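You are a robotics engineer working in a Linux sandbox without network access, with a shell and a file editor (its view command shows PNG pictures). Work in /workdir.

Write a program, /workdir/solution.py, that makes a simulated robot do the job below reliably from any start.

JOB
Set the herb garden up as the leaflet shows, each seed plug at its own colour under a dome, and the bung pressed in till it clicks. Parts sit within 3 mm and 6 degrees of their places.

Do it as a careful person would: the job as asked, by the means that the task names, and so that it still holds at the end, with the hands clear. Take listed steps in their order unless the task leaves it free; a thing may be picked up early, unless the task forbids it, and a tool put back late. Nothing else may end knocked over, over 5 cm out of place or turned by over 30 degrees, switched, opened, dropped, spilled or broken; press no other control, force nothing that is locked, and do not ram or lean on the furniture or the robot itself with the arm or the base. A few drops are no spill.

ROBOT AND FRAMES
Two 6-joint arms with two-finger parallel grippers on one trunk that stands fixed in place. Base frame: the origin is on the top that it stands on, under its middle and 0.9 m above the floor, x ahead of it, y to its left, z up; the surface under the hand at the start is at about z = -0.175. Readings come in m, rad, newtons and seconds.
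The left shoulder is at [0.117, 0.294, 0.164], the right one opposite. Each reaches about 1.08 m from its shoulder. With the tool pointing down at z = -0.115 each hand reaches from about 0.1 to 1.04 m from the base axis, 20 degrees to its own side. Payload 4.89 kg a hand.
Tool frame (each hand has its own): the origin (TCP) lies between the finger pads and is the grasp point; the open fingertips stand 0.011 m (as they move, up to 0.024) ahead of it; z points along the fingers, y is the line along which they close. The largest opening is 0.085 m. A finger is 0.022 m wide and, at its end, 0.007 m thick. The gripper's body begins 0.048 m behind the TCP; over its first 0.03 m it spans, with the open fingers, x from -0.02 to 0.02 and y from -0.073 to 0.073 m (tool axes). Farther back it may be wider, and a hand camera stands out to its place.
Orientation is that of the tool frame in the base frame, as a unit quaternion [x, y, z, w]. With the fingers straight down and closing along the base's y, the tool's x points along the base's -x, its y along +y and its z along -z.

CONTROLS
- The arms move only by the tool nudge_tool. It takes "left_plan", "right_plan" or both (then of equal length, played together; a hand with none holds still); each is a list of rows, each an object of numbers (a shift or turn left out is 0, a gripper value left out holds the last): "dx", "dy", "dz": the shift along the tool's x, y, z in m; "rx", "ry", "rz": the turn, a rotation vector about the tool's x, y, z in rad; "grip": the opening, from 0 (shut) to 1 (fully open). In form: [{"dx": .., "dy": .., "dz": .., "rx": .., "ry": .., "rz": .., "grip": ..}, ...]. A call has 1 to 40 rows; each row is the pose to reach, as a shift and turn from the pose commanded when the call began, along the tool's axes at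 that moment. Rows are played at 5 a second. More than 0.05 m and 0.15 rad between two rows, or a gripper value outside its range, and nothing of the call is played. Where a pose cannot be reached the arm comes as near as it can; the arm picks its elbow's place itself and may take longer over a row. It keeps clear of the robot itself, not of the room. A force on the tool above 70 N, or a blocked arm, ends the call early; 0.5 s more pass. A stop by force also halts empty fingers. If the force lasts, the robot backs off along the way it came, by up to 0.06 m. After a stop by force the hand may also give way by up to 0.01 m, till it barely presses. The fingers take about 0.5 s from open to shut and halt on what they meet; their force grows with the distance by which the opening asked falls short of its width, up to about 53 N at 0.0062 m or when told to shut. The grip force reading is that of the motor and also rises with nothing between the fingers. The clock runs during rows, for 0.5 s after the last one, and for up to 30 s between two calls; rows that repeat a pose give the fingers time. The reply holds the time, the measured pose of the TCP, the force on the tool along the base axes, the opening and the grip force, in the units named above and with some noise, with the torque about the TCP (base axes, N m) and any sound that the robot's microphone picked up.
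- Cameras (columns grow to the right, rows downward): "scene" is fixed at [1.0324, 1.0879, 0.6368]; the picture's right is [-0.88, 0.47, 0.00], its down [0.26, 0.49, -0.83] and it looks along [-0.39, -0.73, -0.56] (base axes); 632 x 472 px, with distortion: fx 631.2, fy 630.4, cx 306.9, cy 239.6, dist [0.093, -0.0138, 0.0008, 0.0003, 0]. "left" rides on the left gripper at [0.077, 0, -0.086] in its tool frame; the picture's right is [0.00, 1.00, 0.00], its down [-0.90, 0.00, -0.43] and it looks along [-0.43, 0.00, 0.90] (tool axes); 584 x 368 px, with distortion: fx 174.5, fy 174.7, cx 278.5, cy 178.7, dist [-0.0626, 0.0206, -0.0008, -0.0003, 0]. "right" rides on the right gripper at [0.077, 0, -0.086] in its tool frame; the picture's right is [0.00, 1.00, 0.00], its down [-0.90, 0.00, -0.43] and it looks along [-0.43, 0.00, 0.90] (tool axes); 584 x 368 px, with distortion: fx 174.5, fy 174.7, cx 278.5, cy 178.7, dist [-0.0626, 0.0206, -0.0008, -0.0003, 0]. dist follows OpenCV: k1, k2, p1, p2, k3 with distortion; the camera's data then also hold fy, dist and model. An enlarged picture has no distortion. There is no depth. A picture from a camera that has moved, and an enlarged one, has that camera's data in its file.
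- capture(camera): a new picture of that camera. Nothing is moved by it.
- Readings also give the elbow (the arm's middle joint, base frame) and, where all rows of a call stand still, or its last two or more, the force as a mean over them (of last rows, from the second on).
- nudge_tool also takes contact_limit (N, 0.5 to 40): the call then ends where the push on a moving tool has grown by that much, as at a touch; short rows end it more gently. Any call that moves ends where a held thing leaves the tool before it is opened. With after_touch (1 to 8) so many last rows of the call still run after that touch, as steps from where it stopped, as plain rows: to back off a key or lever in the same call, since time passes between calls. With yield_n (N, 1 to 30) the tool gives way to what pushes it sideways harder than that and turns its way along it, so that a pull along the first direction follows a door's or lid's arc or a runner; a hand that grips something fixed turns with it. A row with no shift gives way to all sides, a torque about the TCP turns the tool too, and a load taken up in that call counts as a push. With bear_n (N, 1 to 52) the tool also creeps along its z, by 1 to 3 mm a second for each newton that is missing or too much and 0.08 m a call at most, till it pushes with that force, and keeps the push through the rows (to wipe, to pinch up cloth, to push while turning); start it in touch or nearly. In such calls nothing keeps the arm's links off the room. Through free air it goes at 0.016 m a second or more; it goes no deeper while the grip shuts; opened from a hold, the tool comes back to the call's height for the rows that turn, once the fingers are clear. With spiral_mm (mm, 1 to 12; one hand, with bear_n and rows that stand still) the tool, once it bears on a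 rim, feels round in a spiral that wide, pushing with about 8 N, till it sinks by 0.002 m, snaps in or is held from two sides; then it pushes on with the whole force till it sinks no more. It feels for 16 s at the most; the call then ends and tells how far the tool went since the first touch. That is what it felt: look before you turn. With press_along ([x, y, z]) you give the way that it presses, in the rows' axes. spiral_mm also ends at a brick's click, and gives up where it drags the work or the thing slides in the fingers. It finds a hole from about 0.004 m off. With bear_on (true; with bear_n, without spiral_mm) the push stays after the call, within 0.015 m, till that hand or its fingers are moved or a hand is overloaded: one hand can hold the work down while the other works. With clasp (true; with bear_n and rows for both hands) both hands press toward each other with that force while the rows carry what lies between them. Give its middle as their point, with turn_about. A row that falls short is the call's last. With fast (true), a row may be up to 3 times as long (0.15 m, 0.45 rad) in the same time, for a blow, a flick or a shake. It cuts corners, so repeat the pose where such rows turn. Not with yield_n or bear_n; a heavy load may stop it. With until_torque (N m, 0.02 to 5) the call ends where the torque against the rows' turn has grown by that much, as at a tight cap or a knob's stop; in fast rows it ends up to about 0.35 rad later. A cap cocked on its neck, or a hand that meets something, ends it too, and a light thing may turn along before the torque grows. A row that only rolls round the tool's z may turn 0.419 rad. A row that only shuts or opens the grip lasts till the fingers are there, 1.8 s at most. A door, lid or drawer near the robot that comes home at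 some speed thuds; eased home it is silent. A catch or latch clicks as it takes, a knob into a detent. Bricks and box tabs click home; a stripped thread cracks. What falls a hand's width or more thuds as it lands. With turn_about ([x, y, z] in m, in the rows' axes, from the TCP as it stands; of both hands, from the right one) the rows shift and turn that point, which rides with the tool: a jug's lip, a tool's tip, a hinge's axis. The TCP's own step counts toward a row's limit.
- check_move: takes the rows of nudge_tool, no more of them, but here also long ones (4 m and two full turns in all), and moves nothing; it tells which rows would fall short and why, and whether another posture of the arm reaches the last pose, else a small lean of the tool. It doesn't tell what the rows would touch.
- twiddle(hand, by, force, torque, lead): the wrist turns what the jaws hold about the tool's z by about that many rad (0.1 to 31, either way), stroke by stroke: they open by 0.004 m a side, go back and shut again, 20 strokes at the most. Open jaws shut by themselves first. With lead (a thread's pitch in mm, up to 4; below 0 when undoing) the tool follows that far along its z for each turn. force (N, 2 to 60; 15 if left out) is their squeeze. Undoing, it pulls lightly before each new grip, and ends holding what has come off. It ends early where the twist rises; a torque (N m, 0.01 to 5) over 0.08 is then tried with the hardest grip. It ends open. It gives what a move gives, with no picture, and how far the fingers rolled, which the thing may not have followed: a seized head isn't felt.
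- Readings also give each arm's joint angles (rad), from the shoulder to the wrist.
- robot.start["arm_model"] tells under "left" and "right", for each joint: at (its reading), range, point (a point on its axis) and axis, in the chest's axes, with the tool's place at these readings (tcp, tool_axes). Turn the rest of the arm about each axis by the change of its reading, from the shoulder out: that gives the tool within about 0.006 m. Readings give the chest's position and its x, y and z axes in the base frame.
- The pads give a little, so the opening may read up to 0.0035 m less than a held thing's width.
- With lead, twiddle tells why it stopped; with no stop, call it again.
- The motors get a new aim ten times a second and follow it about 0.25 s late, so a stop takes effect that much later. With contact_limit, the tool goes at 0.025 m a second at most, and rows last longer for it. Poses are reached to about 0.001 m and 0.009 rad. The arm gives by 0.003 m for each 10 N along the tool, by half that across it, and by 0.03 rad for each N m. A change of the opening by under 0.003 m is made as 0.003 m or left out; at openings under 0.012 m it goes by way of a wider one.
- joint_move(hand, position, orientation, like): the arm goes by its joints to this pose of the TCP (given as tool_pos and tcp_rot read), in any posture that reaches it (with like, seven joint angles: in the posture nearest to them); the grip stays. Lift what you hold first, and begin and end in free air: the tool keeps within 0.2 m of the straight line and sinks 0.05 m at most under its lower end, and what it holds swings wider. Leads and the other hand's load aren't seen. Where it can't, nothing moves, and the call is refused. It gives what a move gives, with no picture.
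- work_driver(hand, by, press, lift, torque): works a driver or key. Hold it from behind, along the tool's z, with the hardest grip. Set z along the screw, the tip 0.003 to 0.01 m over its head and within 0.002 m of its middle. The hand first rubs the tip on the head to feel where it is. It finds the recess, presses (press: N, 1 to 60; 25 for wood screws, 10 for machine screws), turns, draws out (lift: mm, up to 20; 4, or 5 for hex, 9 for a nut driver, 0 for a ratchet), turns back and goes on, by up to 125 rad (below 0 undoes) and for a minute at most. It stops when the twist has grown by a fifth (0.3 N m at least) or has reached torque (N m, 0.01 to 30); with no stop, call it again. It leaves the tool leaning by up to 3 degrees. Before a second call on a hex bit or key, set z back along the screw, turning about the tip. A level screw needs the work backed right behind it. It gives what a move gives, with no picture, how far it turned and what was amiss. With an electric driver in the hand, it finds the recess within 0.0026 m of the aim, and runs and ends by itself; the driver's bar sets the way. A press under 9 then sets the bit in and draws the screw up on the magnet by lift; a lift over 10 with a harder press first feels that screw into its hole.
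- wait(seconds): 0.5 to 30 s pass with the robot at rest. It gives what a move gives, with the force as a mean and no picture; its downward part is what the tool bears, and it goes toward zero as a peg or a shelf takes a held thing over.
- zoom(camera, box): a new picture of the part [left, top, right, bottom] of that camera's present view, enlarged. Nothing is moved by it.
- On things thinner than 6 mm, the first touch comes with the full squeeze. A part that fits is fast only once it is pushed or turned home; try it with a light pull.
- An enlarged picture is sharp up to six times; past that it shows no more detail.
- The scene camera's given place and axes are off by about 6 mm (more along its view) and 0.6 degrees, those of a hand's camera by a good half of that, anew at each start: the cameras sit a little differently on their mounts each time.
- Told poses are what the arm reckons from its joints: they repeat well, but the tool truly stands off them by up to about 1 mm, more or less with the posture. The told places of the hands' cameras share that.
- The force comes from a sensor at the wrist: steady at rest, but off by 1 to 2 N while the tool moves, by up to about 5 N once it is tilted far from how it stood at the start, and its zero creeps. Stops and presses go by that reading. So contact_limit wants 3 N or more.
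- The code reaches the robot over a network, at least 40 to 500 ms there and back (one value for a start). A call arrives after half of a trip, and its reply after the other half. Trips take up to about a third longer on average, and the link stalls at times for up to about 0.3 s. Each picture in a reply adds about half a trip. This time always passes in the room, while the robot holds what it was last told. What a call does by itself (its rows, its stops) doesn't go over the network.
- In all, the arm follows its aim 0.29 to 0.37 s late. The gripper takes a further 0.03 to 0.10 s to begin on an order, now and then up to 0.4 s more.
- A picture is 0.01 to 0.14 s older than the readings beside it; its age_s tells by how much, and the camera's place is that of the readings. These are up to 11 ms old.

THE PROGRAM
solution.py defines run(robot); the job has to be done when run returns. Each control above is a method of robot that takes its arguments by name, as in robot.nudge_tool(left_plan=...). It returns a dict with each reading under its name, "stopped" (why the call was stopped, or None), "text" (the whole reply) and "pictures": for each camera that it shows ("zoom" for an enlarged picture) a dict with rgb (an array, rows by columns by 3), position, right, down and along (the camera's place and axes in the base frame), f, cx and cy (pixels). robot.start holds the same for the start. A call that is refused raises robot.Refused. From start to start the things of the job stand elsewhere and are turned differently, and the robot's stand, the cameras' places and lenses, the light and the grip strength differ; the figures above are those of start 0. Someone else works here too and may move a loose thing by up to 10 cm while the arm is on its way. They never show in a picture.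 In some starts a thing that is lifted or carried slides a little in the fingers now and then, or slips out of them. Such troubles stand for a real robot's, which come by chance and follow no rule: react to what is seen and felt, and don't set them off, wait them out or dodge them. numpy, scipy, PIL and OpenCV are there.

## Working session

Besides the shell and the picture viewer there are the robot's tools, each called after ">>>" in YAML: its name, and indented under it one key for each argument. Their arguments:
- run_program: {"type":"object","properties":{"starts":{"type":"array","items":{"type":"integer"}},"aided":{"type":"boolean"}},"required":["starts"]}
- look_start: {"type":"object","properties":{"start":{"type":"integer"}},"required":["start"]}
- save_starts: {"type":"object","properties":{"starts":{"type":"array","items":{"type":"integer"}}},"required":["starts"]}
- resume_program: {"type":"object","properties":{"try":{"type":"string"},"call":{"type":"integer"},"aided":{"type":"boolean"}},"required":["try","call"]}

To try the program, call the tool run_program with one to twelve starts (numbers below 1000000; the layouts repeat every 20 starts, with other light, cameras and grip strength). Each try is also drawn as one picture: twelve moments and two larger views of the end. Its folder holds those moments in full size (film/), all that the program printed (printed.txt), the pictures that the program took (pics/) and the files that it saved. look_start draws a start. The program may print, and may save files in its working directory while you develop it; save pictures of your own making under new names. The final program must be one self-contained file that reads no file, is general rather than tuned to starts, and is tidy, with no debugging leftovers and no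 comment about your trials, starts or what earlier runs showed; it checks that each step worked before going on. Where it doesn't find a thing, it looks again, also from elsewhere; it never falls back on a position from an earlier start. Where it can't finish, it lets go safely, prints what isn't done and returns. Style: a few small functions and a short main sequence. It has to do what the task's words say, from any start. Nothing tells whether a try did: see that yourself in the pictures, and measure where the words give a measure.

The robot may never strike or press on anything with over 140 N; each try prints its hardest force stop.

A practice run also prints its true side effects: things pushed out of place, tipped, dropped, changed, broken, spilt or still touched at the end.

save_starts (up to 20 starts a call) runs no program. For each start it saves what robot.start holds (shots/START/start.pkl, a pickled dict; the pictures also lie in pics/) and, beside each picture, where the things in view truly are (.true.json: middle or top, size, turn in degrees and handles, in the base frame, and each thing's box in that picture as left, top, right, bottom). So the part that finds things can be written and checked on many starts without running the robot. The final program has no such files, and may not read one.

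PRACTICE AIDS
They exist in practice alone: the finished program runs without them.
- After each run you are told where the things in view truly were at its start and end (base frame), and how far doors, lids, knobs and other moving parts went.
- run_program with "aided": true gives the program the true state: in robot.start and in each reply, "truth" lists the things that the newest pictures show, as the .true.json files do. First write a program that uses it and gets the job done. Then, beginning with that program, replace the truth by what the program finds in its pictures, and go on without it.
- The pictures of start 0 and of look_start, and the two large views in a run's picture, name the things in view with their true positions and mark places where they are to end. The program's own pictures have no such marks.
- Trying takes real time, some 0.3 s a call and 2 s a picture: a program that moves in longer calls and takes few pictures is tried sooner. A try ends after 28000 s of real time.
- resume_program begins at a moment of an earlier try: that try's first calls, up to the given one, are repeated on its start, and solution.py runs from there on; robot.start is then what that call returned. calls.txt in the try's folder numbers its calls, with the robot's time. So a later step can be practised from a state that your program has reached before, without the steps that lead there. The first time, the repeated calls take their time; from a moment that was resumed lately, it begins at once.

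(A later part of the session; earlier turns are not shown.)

```bash
cd /workdir && cat src/e_main.py
```

```text
# ---------------------------------------------------------------- grasps

# where the fingertips go on an upright part (y, z), its width there, and the opening that grips it
GRASPS = {'pump': (0, 19, 32, 27), 'deck': (-29, 9, 12, 5), 'cup': (0, 34, 36, 30.5), 'dome': (0, 5, 44, 39),
          'bung': (0, 13, 22, 13), 'post': (0, 100, 16, 9), 'lamp': (0, 5, 30, 21),
          **{seed: (0, 42, 17, 12.5) for seed in SEEDS}}
# the same for one that has toppled (z, width, opening)
WAISTS = {'pump': (18, 32, 27), 'cup': (31.5, 44, 38), 'dome': (10, 44, 39), 'bung': (13, 22, 15), 'post': (112, 16, 9),
          **{seed: (33, 24.5, 18.5) for seed in SEEDS}}
LEANS = (-.8, -.55, 0, .55, .8, 1.05)
HOVER = 25 * MM


@dataclass
class Grasp:
    """The tool's frame in the part's, the part's width and the opening that grips it."""
    tool: np.ndarray
    width: float
    shut: float
    cost: float
    seats: bool     # whether the part can be put in its place when held so

    @property
    def open(self):
        return self.width + 9 * MM

    def is_made(self, opening):
        return max(self.shut + 1.2 * MM, self.width - 5.5 * MM) < opening < self.width + 3 * MM


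@dataclass(eq=False)
class Place:
    """Where a part belongs: its offset from its host, and how far it slides in (mm)."""
    kind: str
    host: 'Place'
    offset: tuple
    depth: float
    thing: Thing = None

    def poses(self):
        """The poses in which the part sits right."""
        seat = self.host.thing.pose @ frame(np.array(self.offset) * MM)
        count = SHAPES[self.kind].turns or 24
        return [seat @ spin(2 * PI * k / count) for k in range(count)]

    def nearest(self, pose):
        """The right pose that is least turned from this one."""
        seat = min(self.poses(), key=lambda seat: np.linalg.norm(turn_of(inverse(seat) @ pose)))
        return seat if SHAPES[self.kind].turns else seat @ spin(turn_of(inverse(seat) @ pose)[2])


@dataclass
class Plan:
    """A way to pick a thing up. With a rest, the tool pose for that, the thing is first put down the right way up."""
    cost: float
    arm: Arm
    thing: Thing
    grasp: Grasp
    rest: np.ndarray = None

    @property
    def tool(self):
        return self.thing.pose @ self.grasp.tool


def upright_grasps(thing):
    """Grasps from above the part's top."""
    y, z, width, shut = np.array(GRASPS[thing.kind]) * MM
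    count = {0: 24, 1: 2, 4: 4}[thing.shape.turns]
    for lean, turn in product((0, .17, -.17, .35, -.35), range(count)):
        tool = pointing((0, y, z + (4 + 11 * abs(np.sin(lean))) * MM), PI / 2 + 2 * PI * turn / count, lean)
        yield Grasp(tool @ frame((0, 0, 4 * MM - finger_reach(width))), width, shut, abs(lean) + thing.tilt / 2, True)


def waist_grasps(thing):
    """Grasps across a toppled part, with the fingers closing along a level line."""
    z, width, shut = np.array(WAISTS[thing.kind]) * MM
    waist, axis = carry(thing.pose, z * UP), thing.pose[:3, 2]
    room = waist[2] - thing.points()[:, 2].min() - 2 * MM
    for turn, lean in product(np.arange(0, 2 * PI, PI if abs(axis[2]) < .97 else PI / 6), LEANS):
        beyond = min((room - 11 * MM * abs(np.sin(lean))) / np.cos(lean), 7 * MM)
        tool = pointing(waist, np.arctan2(axis[1], axis[0]) + turn, lean) @ frame((0, 0, beyond - finger_reach(width)))
        yield Grasp(inverse(thing.pose) @ tool, width, shut, .6, thing.kind == 'post')


def end_grasps(thing):
    """Grasps on both ends of a part that lies too close to something to be taken by its waist."""
    length, axis = 2 * thing.shape.middle[2], thing.pose[:3, 2]
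    for turn, lean in product((PI / 2, -PI / 2), (0, .3, -.3)):
        tool = pointing(thing.middle, np.arctan2(axis[1], axis[0]) + turn, lean) @ frame((0, 0, 5 * MM - finger_reach(length)))
        yield Grasp(inverse(thing.pose) @ tool, length, length - 6 * MM, .8, False)


def grasps(thing):
    if thing.tilt < .8:
        yield from upright_grasps(thing)
    if thing.tilt > .3 and thing.kind in WAISTS:
        yield from waist_grasps(thing)
    if abs(thing.tilt - PI / 2) < .35 and not thing.shape.turns:
        yield from end_grasps(thing)


def overlook(tool, height):
    """A pose above and beside the tool's, from which the camera sees past the fingers."""
    return pointing(tool[:3, 3] + carry(spin(heading(tool)), (.025, .02, height)), heading(tool), np.clip(lean_of(tool), -.35, .35))


def pick_height(bench, thing, tool):
    return max(bench.level + .1, thing.points()[:, 2].max() + .045) + .024 - tool[2, 3]


def way_cost(bench, arm, tool, height, grasp, ignore=None):
    """The cost of going down to a pose with the fingers just open, and of looking at it from above."""
    if tool[2, 2] > -.45:
        return 9
    poses = [tool, raised(tool, height / 3), raised(tool, height * 2 / 3), overlook(tool, height)]
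    costs = [bench.cost(arm, pose, grasp.open, ignore=ignore) for pose in poses]
    return max(costs) if max(costs[2:]) < 1 else 9


def pick_cost(bench, plan):
    return way_cost(bench, plan.arm, plan.tool, pick_height(bench, plan.thing, plan.tool), plan.grasp, plan.thing)


def best_seat(bench, arm, place, hold, grasp):
    """The cost and tool pose of the easiest way to seat a part that is held so."""
    return min(((way_cost(bench, arm, tool, place.depth * MM + 2 * HOVER, grasp, place.host.thing), tool)
                for tool in (seat @ inverse(hold) for seat in place.poses())), key=lambda way: way[0])


def righting_cost(bench, arm, part, opening, ignore):
    """The cost of leaning over the top of a lying part, as a hand must that is to stand it up."""
    yaw = np.arctan2(part.pose[1, 2], part.pose[0, 2])
    return min(bench.cost(arm, pointing(part.middle + .02 * UP, yaw + turn, lean), opening, .02, ignore)
               for turn, lean in ((0, .8), (PI, -.8)))


def best_rest(bench, plan):
    """The cost and tool pose of the best way to put a toppled part down: upright, or else at least lying free."""
    thing, arm, lean = plan.thing, plan.arm, lean_of(plan.tool)
    axis = (spin(-heading(plan.tool)) @ thing.pose)[:3, 2]
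    leans = {tilt: lean + wrap(tilt - np.arctan2(axis[0], axis[2])) for tilt in (0, PI / 2, -PI / 2)}
    if abs(axis[1]) > .7:
        leans = {PI / 2: 0}
    ways = [(9, None)]
    for tilt in [tilt for tilt in leans if LEANS[0] - .05 < leans[tilt] < LEANS[-1] + .05]:
        for spot, yaw in product(bench.free_spots(thing), np.arange(8) * PI / 4):
            tool = pointing((0, 0, 0), yaw, leans[tilt])
            part = Thing(thing.kind, tool @ inverse(plan.grasp.tool))
            tool[:3, 3] = spot - (*part.middle[:2], part.points()[:, 2].min())
            cost = way_cost(bench, arm, tool, .09, plan.grasp, thing) + .1 * gap(tool, plan.tool)
            if tilt:
                part.pose = tool @ inverse(plan.grasp.tool)
                cost += .8 + min(righting_cost(bench, arm, part, plan.grasp.open, thing), 1)
            ways.append((cost + .3 * abs(tool[1, 3] - arm.base[1]), tool))
    return min(ways, key=lambda way: way[0])


def best_plan(bench, things, place, failed):
    """The arm, thing and grasp that serve best both to pick the part and to put it down again; None if there are none."""
    plans = [Plan(0, arm, thing, grasp) for thing in things for arm in bench.arms for grasp in grasps(thing)]
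    for plan in plans:
        plan.cost = (bench.cost(plan.arm, plan.tool, plan.grasp.open, ignore=plan.thing) + plan.grasp.cost
                     + .3 * abs(plan.tool[1, 3] - plan.arm.base[1]) + max(.55 - plan.thing.score, 0)
                     + sum(.3 * np.exp(-np.linalg.norm((plan.tool - tool)[:3] * (1, 1, 1, 50))) for tool in failed))
    best = Plan(6, None, None, None)
    for plan in sorted(plans, key=lambda plan: plan.cost)[:48]:
        if plan.cost + .03 > best.cost:
            break
        if plan.grasp.seats:
            cost, _ = best_seat(bench, plan.arm, place, inverse(plan.grasp.tool), plan.grasp)
        else:
            cost, plan.rest = best_rest(bench, plan)
        plan.cost += max(pick_cost(bench, plan) - .06, 0) + max(cost - .06, 0)
        best = min(best, plan, key=lambda plan: plan.cost)
    return best if best.arm else None


# ---------------------------------------------------------------- picking and placing

def inspect(bench, arm, thing):
    """Measures the thing and notes its neighbours. If it has gone, looks for it round about and says so."""
    centre = thing.middle
    view = arm.look(np.vstack([thing.points(), around(centre, .07)]))
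    bench.loose.remove(thing)
    fit(thing, [view.plain()], (8, 4, 2, 1, .6), LOOSE, bench.built)
    bench.scan(view, SMALL, centre, .11)
    rivals = [other.score for other in bench.loose if other.kind != thing.kind and other.overlaps(thing)]
    if thing.score > .42 and judge(thing, [view], bench.built) >= max(rivals, default=0):
        bench.loose = [other for other in bench.loose if not other.overlaps(thing)] + [thing]
        return True
    bench.scan(arm.look(), [thing.kind], centre, .25)
    if not any(other.kind == thing.kind and np.linalg.norm(other.middle - centre) < .15 for other in bench.loose):
        bench.seek(thing)
    return False


def pick(bench, plan):
    """Carries out the plan if the thing is where it was expected. Tells whether the hand holds it."""
    arm, thing, grasp = plan.arm, plan.thing, plan.grasp
    aimed, expected, height = plan.tool, pick_cost(bench, plan), pick_height(bench, thing, plan.tool)
    if not bench.travel(arm, overlook(aimed, height), grasp.open) or not inspect(bench, arm, thing):
        return False
    if gap(plan.tool, aimed) > 12 * MM or pick_cost(bench, plan) > max(expected + .2, .5):
        return False
    arm.move(raised(plan.tool, height))
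    arm.settle(raised(plan.tool, height - 30 * MM))
    if not arm.feel(plan.tool, 4, 4 * MM) or gap(arm.pose, plan.tool) < 2.5 * MM:
        arm.grip(grasp.shut)
        if grasp.is_made(arm.opening):
            bench.take(thing)
            arm.held, arm.grasp, arm.origin, arm.hold = thing, grasp, arm.pose, inverse(arm.pose) @ thing.pose
            arm.hold[1, 3] = inverse(grasp.tool)[1, 3]
            return True
        arm.grip(grasp.open)
    arm.move(raised(plan.tool, height))
    return False


def let_go(arm):
    """Opens the fingers and draws the hand up clear of the part."""
    part, arm.held, tool = arm.held, None, arm.pose
    part.pose = tool @ arm.hold
    arm.grip(arm.grasp.open)
    height = part.points()[:, 2].max() + .07 - tool[2, 3]
    arm.follow(between(tool, raised(tool, height), .015) + [raised(tool, height)])
    arm.move(overlook(tool, height))
    return part


def put_down(bench, arm, rest):
    """Sets the held part down by touch: at the rest, or where it is if the way there is barred."""
    bench.travel(arm, raised(rest, .03))
    foot = Thing(arm.held.kind, arm.pose @ arm.hold).points()[:, 2].min()
    arm.feel(raised(arm.pose, bench.level - .01 - foot), 4)
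    return let_go(arm)


def fetch(bench, place):
    """Picks a part for the place, standing it up first if need be, and returns the arm that holds it."""
    failed = []
    for _ in range(12):
        things = bench.candidates(place.kind)
        if not things:
            raise Stuck(f'no {place.kind} was found')
        astray = [thing for thing in things if bench.is_on_garden(thing)]
        plan = best_plan(bench, astray or things, place, failed)
        if plan is None:
            for thing in astray or things:
                bench.doubt(thing)
        elif not pick(bench, plan):
            failed.append(plan.tool)
        elif plan.rest is None:
            return plan.arm
        else:
            bench.seek(put_down(bench, plan.arm, plan.rest))
    raise Stuck(f'the {place.kind} could not be picked up')


def measure(bench, arm, place, tool):
    """Measures the held part and its place. Returns the tool pose that seats it, and whether the garden was seen."""
    part, host = arm.held, place.host.thing
    part.pose = arm.pose @ arm.hold
    mouth = raised(place.nearest(tool @ arm.hold), place.depth * MM)[:3, 3]
    view = arm.look(np.vstack([part.points(), around(mouth, .045)]))
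    if fit(part, [view.plain()], (8, 4, 2, 1, .6, .4), IN_HAND, pivot=arm.pose @ frame((0, 0, .015))).score > .3:
        arm.hold = inverse(arm.pose) @ part.pose
    seen = bench.track(view, [part])
    if seen and host.kind in ('cup', 'post'):
        lean = .02 * (host.kind == 'post')
        others = [thing for thing in bench.built + [part] if thing is not host]
        again = fit(Thing(host.kind, host.pose), [view], (2, 1, .6), (MM, MM, 0, lean, lean, .01, 0, 0), others)
        host.pose = again.pose if again.score > .3 else host.pose
    return place.nearest(tool @ arm.hold) @ inverse(arm.hold), seen


def press_home(bench, arm, place, tool):
    """Presses the bung till it clicks. A new grip, a quarter turn round, sets straight one that has gone askew."""
    home = place.nearest(tool @ arm.hold)
    across = min((home @ spin(turn) @ inverse(arm.hold) for turn in (PI / 2, -PI / 2)),
                 key=lambda pose: bench.cost(arm, pose, arm.grasp.open, ignore=place.host.thing))
    arm.press()
    for pose in (across, tool, across):
        if arm.clicked:
            return
        part, arm.held = arm.held, None
        arm.grip(arm.grasp.open)
        arm.settle(raised(pose, 5 * MM))
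        arm.held = part
        arm.grip(arm.grasp.shut)
        arm.press()
    if not arm.clicked:
        let_go(arm)
        raise Stuck('the bung would not click')


def ease_in(bench, arm, place, tool):
    """Lowers the part by touch, feeling round for the mouth if it lands on the rim. Tells whether it went home."""
    arm.clicked = False
    above = raised(tool, (place.depth + 4) * MM)
    if arm.feel(above, 8, 5 * MM):
        return False
    arm.settle(above)
    arm.feel(raised(tool, -4 * MM), 5)
    if place.kind == 'bung':
        press_home(bench, arm, place, tool)
    elif arm.pose[2, 3] > tool[2, 3] + 2.5 * MM:
        arm.wiggle()
    return place.kind == 'bung' or arm.pose[2, 3] < tool[2, 3] + 2.5 * MM


def seat(bench, arm, place):
    """Carries the held part to its place and puts it in. Tells whether that worked."""
    height = place.depth * MM + HOVER
    for attempt in range(3):
        if attempt:
            bench.regard()
        cost, tool = best_seat(bench, arm, place, arm.hold, arm.grasp)
        if cost > 6 or not bench.travel(arm, raised(tool, height)):
            continue
        for _ in range(3):
            aimed, (tool, seen) = tool, measure(bench, arm, place, tool)
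            if gap(tool, aimed) < 2.5 * MM:
                break
            arm.move(raised(tool, height))
        if attempt and arm.held.score < .3:
            break
        if attempt or (seen and arm.held.score > .3):
            if ease_in(bench, arm, place, tool):
                return True
            arm.move(raised(tool, height))
    return False


def sits_right(bench, arm, place, part):
    """Checks by sight that the part is in its place."""
    view = arm.look(np.vstack([part.points(), around(part.middle, .05)]))
    bench.track(view, [part])
    part.pose = right = place.poses()[0]
    fit(part, [view.plain()], (5, 2.5, 1, .6), PLACED, bench.built)
    error = inverse(right) @ part.pose
    if part.score < .4 or abs(error[2, 3]) > 3 * MM or gap(right, part.pose) > 6 * MM or np.linalg.norm(turn_of(error)) > .1:
        return False
    part.pose = frame((*error[:2, 3] @ right[:2, :2].T, 0)) @ right
    fit(part, [view.plain()], (1.5, 1, .6), SEATED, bench.built)
    if part.kind == 'deck':
        bench.shift(part.pose @ inverse(right))
    return True


def assemble(bench, place):
    """Fetches a part, seats it and checks it. One that falls or sits badly is looked for and taken again."""
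    for _ in range(6):
        try:
            arm = fetch(bench, place)
            if not seat(bench, arm, place):
                part = put_down(bench, arm, arm.origin)
            elif sits_right(bench, arm, place, part := let_go(arm)):
                place.thing = part
                bench.built.append(part)
                return
            bench.seek(part)
        except Slipped as slip:
            any(map(bench.seek, slip.args))
    raise Stuck(f'the {place.kind} does not sit right')


def colours_of(view, deck):
    """The seed colour that is marked beside each hole."""
    hues = [np.angle(np.mean(np.exp(1j * np.radians(view.sample(view.hsv[..., 0], carry(
        deck.pose, [((x + k) * MM, y * MM, 6 * MM) for k in range(-10, 11, 2)]))[0])))) for x, y in MARKS]
    return max(permutations(SEEDS), key=lambda seeds: sum(np.cos(hue - np.radians(COLOURS[seed][0]))
                                                          for hue, seed in zip(hues, seeds)))


def steps(bench):
    """The places in the leaflet's order."""
    tank = Place('tank', None, (0, 0, 0), 0, bench.survey())
    yield Place('pump', tank, (*CRADLE, 12), 10)
    bench.regard()
    yield (deck := Place('deck', tank, (0, 0, 62), 8))
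    seeds = colours_of(bench.regard(), deck.thing)
    cups = [Place('cup', deck, (*hole, -24), 30) for hole in HOLES]
    yield from cups
    for cup, seed in zip(cups, seeds):
        yield Place(seed, cup, (0, 0, 3), 39)
    for cup in cups:
        yield Place('dome', cup, (0, 0, 32.5), 26)
    yield Place('bung', deck, (*BUNG_HOLE, 0), 6)
    yield (post := Place('post', tank, (*SOCKET, 45), 25))
    yield Place('lamp', post, (0, 0, 125), 20)


def park(bench):
    """Sets down whatever is still held and takes both hands up and aside."""
    for arm in sorted(bench.arms, key=lambda arm: arm.held is None):
        if arm.held:
            with suppress(Slipped):
                put_down(bench, arm, arm.origin)
        if arm.rests:
            bench.travel(arm, arm.rests[len(arm.rests) // 2][0], WIDEST)


def run(robot):
    bench = Bench(robot)
    try:
        for place in steps(bench):
            assemble(bench, place)
    except (Stuck, robot.Refused) as reason:
        left = Counter(KIT) - Counter(thing.kind for thing in bench.built)
        print(f'Stopped: {reason}. Not done:', ', '.join(f'{count} x {kind}' for kind, count in left.items()))
    park(bench)
```

```bash
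cd /workdir && cat dev.py ch.py inject.py short.py; cat ed.py sm.py fin.py t3.py dv.py fake.py bm.py b2.py b3.py bv.py
```

```text
# ================================================================ dev hooks
import pickle as _pk, time as _tm, sys as _sys, traceback as _tb
LOG = dict(views=[], fits=[], notes=[], events=[])
_out = []
def say(*a): _out.append(' '.join(map(str, a)))
def _f(p):
    z = p[:3, 2]
    return '(%.1f %.1f %.1f) y%.0f t%.1f' % (*(p[:3, 3] * 1000), np.degrees(np.arctan2(p[1, 0], p[0, 0])), np.degrees(np.arccos(np.clip(z[2], -1, 1))))
def _v(x): return '[' + ' '.join('%.1f' % a for a in x) + ']'
_look = Arm.look
def _look2(self, points=None):
    v = _look(self, points); v.id = len(LOG['views'])
    LOG['views'].append(dict(hand=self.name, tool=self.pose, opening=self.opening, cal=self.correction.copy(), told=v.told, truth=LOG.get('truth'), t=self.readings['t'], who=_sys._getframe(1).f_code.co_name,
                             pic={k: x for k, x in LOG['pic'].items() if k != 'rgb'}, png=cv2.imencode('.png', LOG['pic']['rgb'])[1]))
    return v
Arm.look = _look2
_fit = fit
def fit(thing, views, widths, *a, **k):
    first = thing.pose.copy(); r = _fit(thing, views, widths, *a, **k)
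    who = _sys._getframe(1).f_code.co_name
    if who not in ('find', 'guesses') or thing.score > .3: LOG['fits'].append(dict(who=who, kind=thing.kind, views=[v.id for v in views], first=first, pose=thing.pose.copy(), score=thing.score, others=[(o.kind, o.pose.copy()) for o in k.get('others', ())]))
    if who not in ('find', '<listcomp>', 'guesses'):
        d = inverse(first) @ thing.pose
        say('  fit', who, thing.kind, [v.id for v in views], _f(thing.pose), 's%.2f' % thing.score + ('/%.2f' % judge(thing, views, k.get('others', ()), .03) if who == 'track' else ''), 'moved', _v((thing.pose - first)[:3, 3] * 1000), _v(np.degrees(turn_of(d))),
              ('cal ' + _v(k['camera'] * 1000)) if k.get('camera') is not None else '')
    return r
class _Spy:
    def __init__(s, r): s.r = r; s.start = r.start; s.Refused = r.Refused; s.n = 0
    def __getattr__(s, name):
        def call(**k):
            rep = getattr(s.r, name)(**k); s.n += 1
            if rep.get('pictures'): LOG['pic'] = list(rep['pictures'].values())[0]; LOG['truth'] = rep.get('truth')
            extra = {a: b for a, b in rep.items() if not a.startswith(('left_', 'right_', 'chest', 'stopped')) and a not in ('t', 'text', 'pictures', 'truth') and 'joints allow' not in a and 'so far' not in a}
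            h = 'left' if 'left_plan' in k else 'right'
            if name == 'nudge_tool' and (rep['stopped'] or extra or len(k) > 1 or len(k[h + '_plan'][0]) < 3 or len(k[h + '_plan']) == 2):
                st = (rep['stopped'] or '').replace('the force on the tool changed by as much as was asked', 'touch').replace('; the commanded pose', '|').split('|')[0].split('): ')[-1]
                say('  #%d t%.0f' % (s.n, rep['t']), h, ' '.join('%s=%s' % (a, b) for a, b in k.items() if 'plan' not in a and a != 'press_along'), _v(np.array(rep[h + '_tool_pos']) * 1000), 'F', _v(rep[h + '_wrist_force']), 'open %.1f' % (rep[h + '_opening'] * 1000), rep[h + '_grip_force'], st[:200], ('!! ' + str(extra)) if extra else '')
            LOG['notes'].append((s.n, name, rep['text']))
            return rep
        return call
def _wrap(name, before=None, after=None):
    old = globals()[name]
    def new(*a, **k):
        if before: before(*a, **k)
        r = old(*a, **k)
        if after: after(r, *a, **k)
        return r
    globals()[name] = new
def _a(bench, place):
    say('==', place.kind, place.offset, 'cpu %.0f' % _tm.process_time(), 'call', bench.arms[0].robot.n)
    if place.kind == 'pump':
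        for t in bench.loose + bench.scenery: say('  loose', t.kind, _f(t.pose), round(t.score, 2))
_wrap('assemble', _a)
_wrap('best_plan', None, lambda r, b, things, *a: say('  NO PLAN', [(t.kind, _f(t.pose)) for t in things]) if r is None else say('  plan cost %.2f' % r.cost, r.arm.name, _f(r.thing.pose), 'tool', _v(r.tool[:3, 3] * 1000), 'y%.0f l%.0f' % (np.degrees(heading(r.tool)), np.degrees(lean_of(r.tool))), 'of', len(things), '' if r.rest is None else 'REST %s y%.0f l%.0f' % (_v(r.rest[:3, 3] * 1000), np.degrees(heading(r.rest)), np.degrees(lean_of(r.rest)))))
_guesses = Bench.guesses
def _guesses2(self, last, views, reach):
    e = dict(kind=last.kind, last=last.pose.copy(), centre=last.middle, reach=reach, views=[v.id for v in views], built=[(t.kind, t.pose.copy()) for t in self.built], loose=[(t.kind, t.pose.copy()) for t in self.loose], level=self.level)
    LOG['events'].append(e); r = _guesses(self, last, views, reach); e['found'] = [(t.pose.copy(), t.score) for t in r]
    say('  SEEK' if reach > .15 else '    CLOSE', len(LOG['events']) - 1, last.kind, e['views'], ' | '.join('%s t%.0f %.2f' % (_v(t.middle * 1000), np.degrees(t.tilt), t.score) for t in r[:2])); return r
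Bench.guesses = _guesses2
_wrap('ease_in', None, lambda r, b, arm, place, tool: say('  eased', place.kind, r, 'off', _v((arm.pose - tool)[:3, 3] * 1000)))
_wrap('sits_right', None, lambda r, bench, arm, place, part: say('  sits', place.kind, r, 'in tank', _f(inverse(bench.built[0].pose) @ part.pose)))
_wrap('colours_of', None, lambda r, *a: say('  colours', r))
def _after_park(r, bench):
    if not bench.built: return
    rb = bench.arms[0].robot; p = rb.start['pictures']['scene']
    d = carry(bench.built[0].pose, (0, 0, .09)) - np.array(p['position']); z = d @ np.array(p['along'])
    u, v = p['cx'] + p['f'] * (d @ np.array(p['right'])) / z, p['cy'] + p['f'] * (d @ np.array(p['down'])) / z
    h = p['f'] * .17 / z
    rb.zoom(camera='scene', box=[int(max(u - h, 0)), int(max(v - .75 * h, 0)), int(min(u + h, 631)), int(min(v + .75 * h, 471))])
    say('END t %.0f' % bench.arms[0].readings['t'], 'tank', _f(bench.built[0].pose))
_wrap('park', None, _after_park)
_run = run
def run(robot):
    t0 = _tm.time(); c0 = _tm.process_time()
    try:
        _run(_Spy(robot))
    except Exception:
        say(_tb.format_exc()); raise
    finally:
        LOG.pop('pic', 0); _pk.dump(LOG, open('log.pkl', 'wb')); open('dev.txt', 'w').write('\n'.join(_out) + '\n'); print('real %.0f s cpu %.0f s' % (_tm.time() - t0, _tm.process_time() - c0))
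CHANCE={'*':.5,'pump':1,'deck':.5,'bung':1,'post':1,'lamp':1}

# ================================================================ practice only: let parts fall on purpose to exercise the recovery
DROP = dict(rng=None, armed=False, chance=CHANCE)
_follow = Arm.follow
def _follow2(self, poses, opening=None, **options):
    if self.held and DROP['armed'] and _sys._getframe(1).f_code.co_name == 'travel':
        DROP['armed'] = False
        k = int(DROP['rng'].integers(3, max(len(poses) - 2, 4)))
        held, self.held = self.held, None
        first = max(k - 12, 0)
        if first: _follow(self, poses[:first])
        part = between(self.pose, poses[first], .045, .145) + poses[first + 1:k + 1]
        rows = [row(inverse(self.pose) @ p) for p in part]
        rows[-2]['grip'] = min((self.grasp.width + .006) / WIDEST, 1)
        self.nudge(rows)
        self.held = held
        say('  DROP', held.kind, 'row', k, 'of', len(poses), _f(self.pose @ self.hold))
        self.grip(self.grasp.shut)
        return False
    return _follow(self, poses, opening, **options)
Arm.follow = _follow2
_assemble = assemble
def assemble(bench, place):
    if DROP['rng'] is None: DROP['rng'] = np.random.default_rng(int(abs(bench.built[0].pose[:2, 3]).sum() * 1e7))
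    if place.host.thing is None: return
    DROP['armed'] = DROP['rng'].random() < DROP['chance'].get(place.kind, DROP['chance']['*'])
    try:
        _assemble(bench, place)
    except Stuck as e:
        say('  STUCK', e)
        if place.kind == 'deck': raise
        park0(bench)
park0 = [c.cell_contents for c in park.__closure__ if callable(c.cell_contents) and c.cell_contents.__name__ == 'park'][0]

_steps = steps
def steps(bench):
    for place in _steps(bench):
        if place.kind in ('deck', 'bung', 'post', 'lamp'): yield place
    for lean in (.6, -.6): bench.visit(bench.built[-1].middle - .05 * UP, .35, .13, lean)
def _cand(self, kind):
    return [t for t in self.loose if t.kind == kind]
Bench.candidates = _cand
_ease = ease_in
def ease_in(bench, arm, place, tool):
    return _ease(bench, arm, place, tool) or place.kind == 'lamp'
_sits = sits_right
def sits_right(bench, arm, place, part):
    return _sits(bench, arm, place, part) or place.kind == 'lamp'
def sub(f,a,b):
    f='/workdir/src/'+{'a':'a_kit','b':'b_sight','c':'c_arm','d':'d_job','e':'e_main'}.get(f,f)+'.py'
    s=open(f).read(); assert s.count(a)==1,(f,s.count(a),a); open(f,'w').write(s.replace(a,b))
def cut(f,a,b,new):
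    """replace from the start of a up to (not including) b"""
    f='/workdir/src/'+{'a':'a_kit','b':'b_sight','c':'c_arm','d':'d_job','e':'e_main'}.get(f,f)+'.py'
    s=open(f).read(); assert s.count(a)==1,(f,s.count(a),a); i=s.index(a); j=s.index(b,i+len(a)) if b else len(s); open(f,'w').write(s[:i]+new+s[j:])
"""sm.py RUN... : short account of a run"""
import sys,re
for r in sys.argv[1:]:
    print('#####',r); cur='';
    for l in open(f'runs/{r}/dev.txt'):
        l=re.sub(r"(, )?'hardest press[^,]*, trunk or arm so far': '\d+ N', 'stops so far': \d+|(, )?'stops so far': \d+",'',l.rstrip()).replace('!! {}','').replace('np.float64','').replace("!! {'heard': 'thud'}",'')
        if l.startswith('=='): cur=l; n=0; continue
        if 'plan cost' in l: n+=1
        if re.search(r'SEEK|CLOSE|DROP|STUCK|NO PLAN|END|False|Traceback|Error|left the tool|above 70|blocked|spiral',l) or ('plan cost' in l and (n>1 or 'REST' in l or float(l.split()[2])>1)) or ('!!' in l and 'snap' not in l) or (' sits ' in l and n>1):
            if cur: print(cur); cur=''
            print(l[:170])
"""fin.py RUN... : last pictures of runs side by side -> v/a.png"""
import sys,glob,cv2,numpy as np
rows=[]
n=int(sys.argv[1])
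for r in sys.argv[2:]:
    ps=sorted(glob.glob(f'runs/{r}/pics/*.png'),key=lambda p:int(p.split('/')[-1].split('_')[0]))[-n:]
    ims=[cv2.imread(p) for p in ps]; ims=[cv2.resize(i,(int(i.shape[1]*380/i.shape[0]),380),interpolation=cv2.INTER_AREA) for i in ims]
    im=np.hstack(ims); cv2.putText(im,r,(5,20),0,.6,(0,255,255),2); rows.append(im)
w=max(r.shape[1] for r in rows); cv2.imwrite('v/a.png',np.vstack([np.pad(r,((0,0),(0,w-r.shape[1]),(0,0))) for r in rows]))
import sys
from dv import *
L=Log(sys.argv[1]); cols=int(sys.argv[2]); sc=float(sys.argv[3]); ims=[]
for i in map(int,sys.argv[4:]):
    v=L.view(i); ts=[Thing(f['kind'],f['pose'],f['score']) for f in L.fits if f['views']==[i] and f['who'] not in('find','<listcomp>')]
    im=draw(v,ts,1,mask=True); cv2.putText(im,str(i),(5,20),0,.7,(0,0,255),2); ims.append(im)
mont(ims,cols,'v/a.png',sc)
import numpy as np, cv2, pickle, json, time
from sol import *
from mont import mont
def tool_of(d,h):
    T=np.eye(4); T[:3,:3]=Rotation.from_quat(d[h+'_tcp_rot']).as_matrix(); T[:3,3]=d[h+'_tool_pos']; return T
def mkview(pic,tool,op,cal=None):
    v=View(pic,tool,op,np.zeros(6) if cal is None else cal); v.rgb=pic['rgb']; return v
def draw(v,things,sc=1,others=(),mask=True,lab=True):
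    im=np.ascontiguousarray(v.rgb[...,::-1])
    if mask:
        c,_=cv2.findContours(v.clear.astype(np.uint8),cv2.RETR_LIST,cv2.CHAIN_APPROX_NONE); im=cv2.drawContours(im.copy(),c,-1,(255,255,0),1)
    im=cv2.resize(im,None,fx=sc,fy=sc,interpolation=cv2.INTER_CUBIC)
    for t in things:
        P=v.edges(t,[o for o in others if o is not t])[0]; U=v.project(P)
        for u in U:
            if abs(u).max()<3000: cv2.circle(im,(int(((u[0]+.5)*sc-.5)*16),int(((u[1]+.5)*sc-.5)*16)),12,(255,0,255),-1,cv2.LINE_AA,4)
        u=v.project(t.pose[:3,3])*sc
        if lab and abs(u).max()<3000: cv2.putText(im,'%s %.2f'%(t.kind[:4],t.score),(int(u[0])+8,int(u[1])),0,0.4,(0,255,255),1,cv2.LINE_AA)
    return im
NAMES={'herb garden tank':'tank','little water pump':'pump','planting deck':'deck','black net cup':'cup','clear sprouting dome':'dome','basil seed plug':'green','dill seed plug':'yellow','thyme seed plug':'red','chive seed plug':'purple','mint seed plug':'blue'}
def truth_things(T):
    out=[]
    for t in T:
        k=NAMES.get(t['name'])
        if k:
            p=frame([*t['centre'][:2],t['foot_top_z'][0]],(0,0,np.radians(t['yaw'])))
            if k=='tank': p=p@frame((0,-.017,0))
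            out.append(Thing(k,p))
    return out
def yaw_of(p): return np.degrees(np.arctan2(p[1,0],p[0,0]))
import glob
class Log:
    def __init__(s,run):
        s.dir=glob.glob(f'/workdir/runs/{run}*')[0]; s.L=pickle.load(open(s.dir+'/log.pkl','rb')); s.V=s.L['views']; s.fits=s.L['fits']
        s.cal={h:np.zeros(6) for h in('left','right')}
        for v in s.V: s.cal[v['hand']]=v['cal']
    def view(s,i,cal='last'):
        d=s.V[i]; pic=dict(d['pic'],rgb=cv2.imdecode(d['png'],1))
        c=s.cal[d['hand']].copy() if isinstance(cal,str) else (np.zeros(6) if cal is None else cal)
        v=mkview(pic,d['tool'],d['opening'],c); v.id=i; v.hand=d['hand']; v.tool=d['tool']; v.truth=truth_things(d['truth'] or []) if d.get('truth') else []; return v

def recal(L,TT):
    """calibrate offline from views 6..13 with the tank started at its true pose"""
    for idx in ((6,7,8,9),(10,11,12,13)):
        h=L.V[idx[0]]['hand']; c=np.zeros(6); vs=[L.view(i,c) for i in idx]; t=Thing('tank',TT[0].pose.copy())
        fit(t,vs,(12,8,5,3,2,1.5,1),STANDING*(1,1,1,1,1,1),camera=c); L.cal[h]=c; print(h,(c*1000).round(1),round(t.score,2),((t.pose-TT[0].pose)[:3,3]*1000).round(1))
def truth0(r):
    n=int(r.split('start')[1])%20
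    return truth_things(json.load(open(f'/workdir/shots/{n}/pics/000_scene.true.json'))['things'])

from scipy.optimize import least_squares
import sol
def tune(kind,build,p0,items,widths,free=(1,1,0,0,0,1),quiet=False):
    """items: list of (pose, views, others). Fits shape params (dict) and poses together."""
    keys=list(p0); p=np.array([p0[k] for k in keys],float); free=np.flatnonzero(free); poses=[it[0].copy() for it in items]
    mk=lambda p: build(type('P',(),dict(zip(keys,p))))
    for w in widths:
        SHAPES[kind]=mk(p); M=[]
        for n,(pose,it) in enumerate(zip(poses,items)):
            t=Thing(kind,pose)
            for v in it[1]:
                pts,px,nr,wt=v.match(t,w*MM,it[2] if len(it)>2 else ())
                if not len(pts): continue
                eye=carry(inverse(pose),v.pose[:3,3]); rows=t.shape.edges(eye)[:,:3]
                idx=np.linalg.norm(pts[:,None]-rows,axis=2).argmin(1); M.append((n,v,eye,idx,px,nr,np.sqrt(wt),rows))
        # linearise the shape
        D=[]
        for j in range(len(p)):
            q=p.copy(); q[j]+=1e-3; sh=mk(q); d=[]
            for m in M:
                r=sh.edges(m[2])[:,:3]; near=np.linalg.norm(m[7][m[3]][:,None]-r,axis=2).argmin(1); e=(r[near]-m[7][m[3]])/1e-3; e[np.linalg.norm(e,axis=1)>.02]=0; d.append(e)
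            D.append(d)
        def mv(x,n):
            u=np.zeros(6); u[free]=x[len(p)+n*len(free):][:len(free)]; return poses[n]@frame(u[:3]*MM,u[3:]*.01)
        def res(x):
            out=[]
            for i,(n,v,eye,idx,px,nr,wt,rows) in enumerate(M):
                P=rows[idx]+sum(D[j][i]*x[j] for j in range(len(p))); out.append(((v.project(carry(mv(x,n),P))-px)*nr).sum(1)*wt)
            return np.concatenate(out+[x*.05])
        r=least_squares(res,np.zeros(len(p)+len(items)*len(free)),loss='cauchy',f_scale=max(.6,.15*w*MM/items[0][1][0].pixel(poses[0][:3,3])),max_nfev=8)
        poses=[mv(r.x,n) for n in range(len(items))]; p=p+r.x[:len(p)]
    SHAPES[kind]=mk(p); print(kind,{k:round(float(x),2) for k,x in zip(keys,p)},'med res',np.median(abs(r.fun)).round(2))
    return [Thing(kind,q,judge(Thing(kind,q),it[1])) for q,it in zip(poses,items)]
def crop(v,things,size=460,k=.7,on=None,show=True):
    U=v.project((on or things[0]).points()); c=(U.min(0)+U.max(0))/2; h=np.ptp(U,axis=0).max()*k
    sc=size/(2*h); im=draw(v,things if show else [],sc,mask=False,lab=False); im=cv2.copyMakeBorder(im,900,900,900,900,0)
    x,y=np.clip((c-h)*sc+900,0,None).astype(int); return im[y:y+size,x:x+size].copy()
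from dv import *
class Fake:
    Refused=Exception
    def __init__(s,start): s.start=pickle.load(open(f'/workdir/shots/{start%20}/start.pkl','rb'))
def bench_of(L,e,start):
    b=Bench(Fake(start)); b.level=e['level']; b.built=[Thing(k,p.copy(),.7) for k,p in e['built']]; b.loose=[Thing(k,p.copy(),.7) for k,p in e['loose']]
    b.scenery=[Thing('leaflet',f['pose'],f['score']) for f in L.fits if f['kind']=='leaflet' and f['who']=='survey']
    for arm in b.arms:
        rests=[frame(arm.base*(1,1,0),(0,0,arm.side*sw))@pointing((.44,0,b.level+.4),0) for sw in(-.2,0,.3,.6,.9)]
        rests=[p for p in rests if b.cost(arm,p,.085,.025)<.5] or rests[:1]
        arm.rests=[(p,arm.balls(p,.085)[0]) for p in rests]
    return b
def parse(t):
    d={}
    for l in t.split('\n'):
        k,_,v=l.partition(': ')
        try: d[k]=eval(v)
        except Exception: pass
    return d
from fake import *
import sys
def run1(r,n,verbose=True):
    L=LOGS.setdefault(r,None) or Log(r); LOGS[r]=L
    e=L.L['events'][n]; b=bench_of(L,e,int(r.split('start')[1])); views=[L.view(i) for i in e['views']]
    if 'last' not in e and b.loose and b.loose[-1].kind==e['kind'] and (r[-1],n) not in [('1',0),('1',1),('1',40),('3',6),('3',20)]: b.loose.pop()
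    last=Thing(e['kind'],e['last'].copy() if 'last' in e else frame(e['centre']))
    t0=time.process_time(); g=b.guesses(last,views,e.get('reach',.16)); dt=time.process_time()-t0
    T=[t for t in (L.V[e['views'][0]]['truth'] or []) if NAMES.get(t['name'])==e['kind']]
    def err(t):
        if not T: return ''
        x=min(T,key=lambda x:np.linalg.norm(x['centre']-t.middle)); return ' e%.0f/%d'%(1000*np.linalg.norm(x['centre']-t.middle),x['tilt'])
    if verbose: print(r[-6:],n,e['kind'],'%.0fs'%dt,' | '.join('%.2f t%.0f%s'%(t.score,np.degrees(t.tilt),err(t) or ' '+str((t.middle*1000).round())) for t in g[:4]),flush=True)
    return b,views,g
LOGS={}
if __name__=='__main__':
    for n in sys.argv[2:]: run1(sys.argv[1],int(n))
from bm import *
for a in sys.argv[2:]:
    b,views,g=run1(sys.argv[1],int(a),False); e=LOGS[sys.argv[1]].L['events'][int(a)]
    T=[t for t in LOGS[sys.argv[1]].V[e['views'][0]]['truth'] if NAMES.get(t['name'])==e['kind']]
    T=[t for t in T if t['tilt']>5] or T
    x=min(T,key=lambda t:np.linalg.norm(t['centre']-e['centre'])) if T else dict(centre=g[0].middle if g else e['centre'],tilt=180)
    last=Thing(e['kind'],frame(x['centre']+np.array([.004,-.004,0]))@frame(-SHAPES[e['kind']].middle)); t0=time.process_time()
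    g2=b.guesses(last,views,last.shape.span/2+.01); dt=time.process_time()-t0
    known=b.built+b.loose; vs=[v.without(known) for v in views]
    best=max((Thing(e['kind'],frame(x['centre'],(0,0,y))@frame(turn=(0,np.radians(x['tilt']),0))@frame(-last.shape.middle)) for y in np.arange(0,6.28,.2)),key=lambda t:all_round(t,vs,known))
    fit(best,vs,(3,1.5,1),FALLEN,b.built)
    print(sys.argv[1][-1],a,e['kind'],'true t%d: %.2f t%.0f j%.2f %s'%(x['tilt'],all_round(best,vs,known),np.degrees(best.tilt),best.score,b.is_possible(best)),'%.0fs:'%dt,' | '.join('%.2f t%.0f e%.0f j%.2f'%(t.score,np.degrees(t.tilt),1000*np.linalg.norm(t.middle-x['centre']),judge(t,vs,known)) for t in g2[:4]),flush=True)
from bm import *
ims=[]
for a in sys.argv[1:]:
    r,n=a.split(':'); n=int(n); L=LOGS.setdefault(r,None) or Log(r); LOGS[r]=L; e=L.L['events'][n]; b=bench_of(L,e,int(r.split('start')[1])); views=[L.view(i) for i in e['views']]
    if 'last' not in e and b.loose and b.loose[-1].kind==e['kind'] and (r[-1],n) not in [('1',0),('1',1),('1',40),('3',6),('3',20)]: b.loose.pop()
    T=[t for t in L.V[e['views'][0]]['truth'] if NAMES.get(t['name'])==e['kind']]; T=[t for t in T if t['tilt']>5] or T
    x=min(T,key=lambda t:np.linalg.norm(t['centre']-e['centre'])); known=b.built+b.loose; vs=[v.without(known) for v in views]
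    best=max((Thing(e['kind'],frame(x['centre'],(0,0,y))@frame(turn=(0,np.radians(x['tilt']),0))@frame(-SHAPES[e['kind']].middle)) for y in np.arange(0,6.28,.2)),key=lambda t:all_round(t,vs,known))
    fit(best,vs,(3,1.5,1),FALLEN,b.built)
    for v in vs:
        P,Tn,C,W=v.telling(best,known); U=v.project(P); ev,seen=v.evidence(U,v.normals(P,Tn),C); ev2,_=v.plain().evidence(U,v.normals(P,Tn),C)
        sc=400/(2.8*best.shape.span/v.pixel(best.middle)); c=v.project(best.middle); M=np.array([[sc,0,200-sc*c[0]],[0,sc,200-sc*c[1]]]); im=cv2.warpAffine(np.ascontiguousarray(v.rgb[...,::-1]),M,(400,400),flags=cv2.INTER_CUBIC)
        for u,q,q2,w in zip(U,ev,ev2,W): cv2.circle(im,tuple(np.int32((u-c)*sc+200)),max(int(np.sqrt(w)*16),1),(255,0,255) if q!=q2 else (0,int(255*max(q,0)),int(255*(1-max(q,0)))),-1)
        cv2.putText(im,'%.2f %.2f W%.1f'%(all_round(best,[v],known),all_round(best,[v.plain()],known),W.sum()),(5,20),0,.6,(0,255,255),1); ims.append(im)
mont(ims,4,'v/a.png',1)
from bm import *
import sol
def show(cases,sc=2.5):
    ims=[]
    for r,n in cases:
        b,views,g=run1(r,n); e=LOGS[r].L['events'][n]
        T=[t for t in (LOGS[r].V[e['views'][0]]['truth'] or []) if NAMES.get(t['name'])==e['kind']]
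        T=[t for t in T if t['tilt']>10] or T
        c=np.array(min(T,key=lambda t:np.linalg.norm(t['centre']-e['centre']))['centre']) if T else g[0].middle
        for v in views:
            im=draw(v,g[:1],sc,b.built,False)
            for t in b.loose:
                for u in v.project(v.edges(t)[0]):
                    if abs(u).max()<3000: cv2.circle(im,tuple(np.int32((u+.5)*sc)),1,(0,255,0),-1)
            u=np.int32(v.project(c)*sc); im=np.pad(im,((200,200),(200,200),(0,0))); u=np.clip(u,0,np.array(im.shape[1::-1])-400); ims.append(im[u[1]:u[1]+400,u[0]:u[0]+400])
    mont(ims,4,'v/a.png',1)
if __name__=='__main__': show([(a.split(':')[0],int(a.split(':')[1])) for a in sys.argv[1:]])
```

```bash
cd /workdir; ls runs; python b3.py 016_start1:0 016_start1:1 016_start3:0 016_start3:2; python b2.py 016_start1 0 1; python b2.py 016_start3 0 2
```

```text
002_start11
003_start1
004_start1
005_start1
006_start0
007_start0
007_start11
007_start17
008_start1
009_start1
009_start2
009_start4
010_start3
010_start4
010_start5
011_start0
011_start4
012_start0
012_start4
013_start2
013_start7
014_start2
014_start7
015_start0
015_start2
016_start1
016_start3
1 0 pump true t90: 0.39 t88 j0.33 True 11s: 0.50 t151 e11 j0.58 | 0.49 t150 e11 j0.53 | 0.42 t127 e12 j0.40 | 0.41 t32 e6 j0.37
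1 1 pump true t90: 0.40 t89 j0.33 True 11s: 0.52 t148 e13 j0.60 | 0.51 t149 e12 j0.59 | 0.49 t160 e12 j0.47 | 0.43 t157 e6 j0.46
3 0 pump true t0: 0.42 t4 j0.32 True 11s: 0.43 t3 e1 j0.31 | 0.42 t18 e6 j0.38 | 0.42 t5 e1 j0.32 | 0.42 t1 e1 j0.32
3 2 cup true t6: 0.70 t7 j0.60 True 7s: 0.57 t20 e3 j0.60 | 0.56 t32 e4 j0.56 | 0.55 t174 e5 j0.59 | 0.55 t168 e15 j0.60
```

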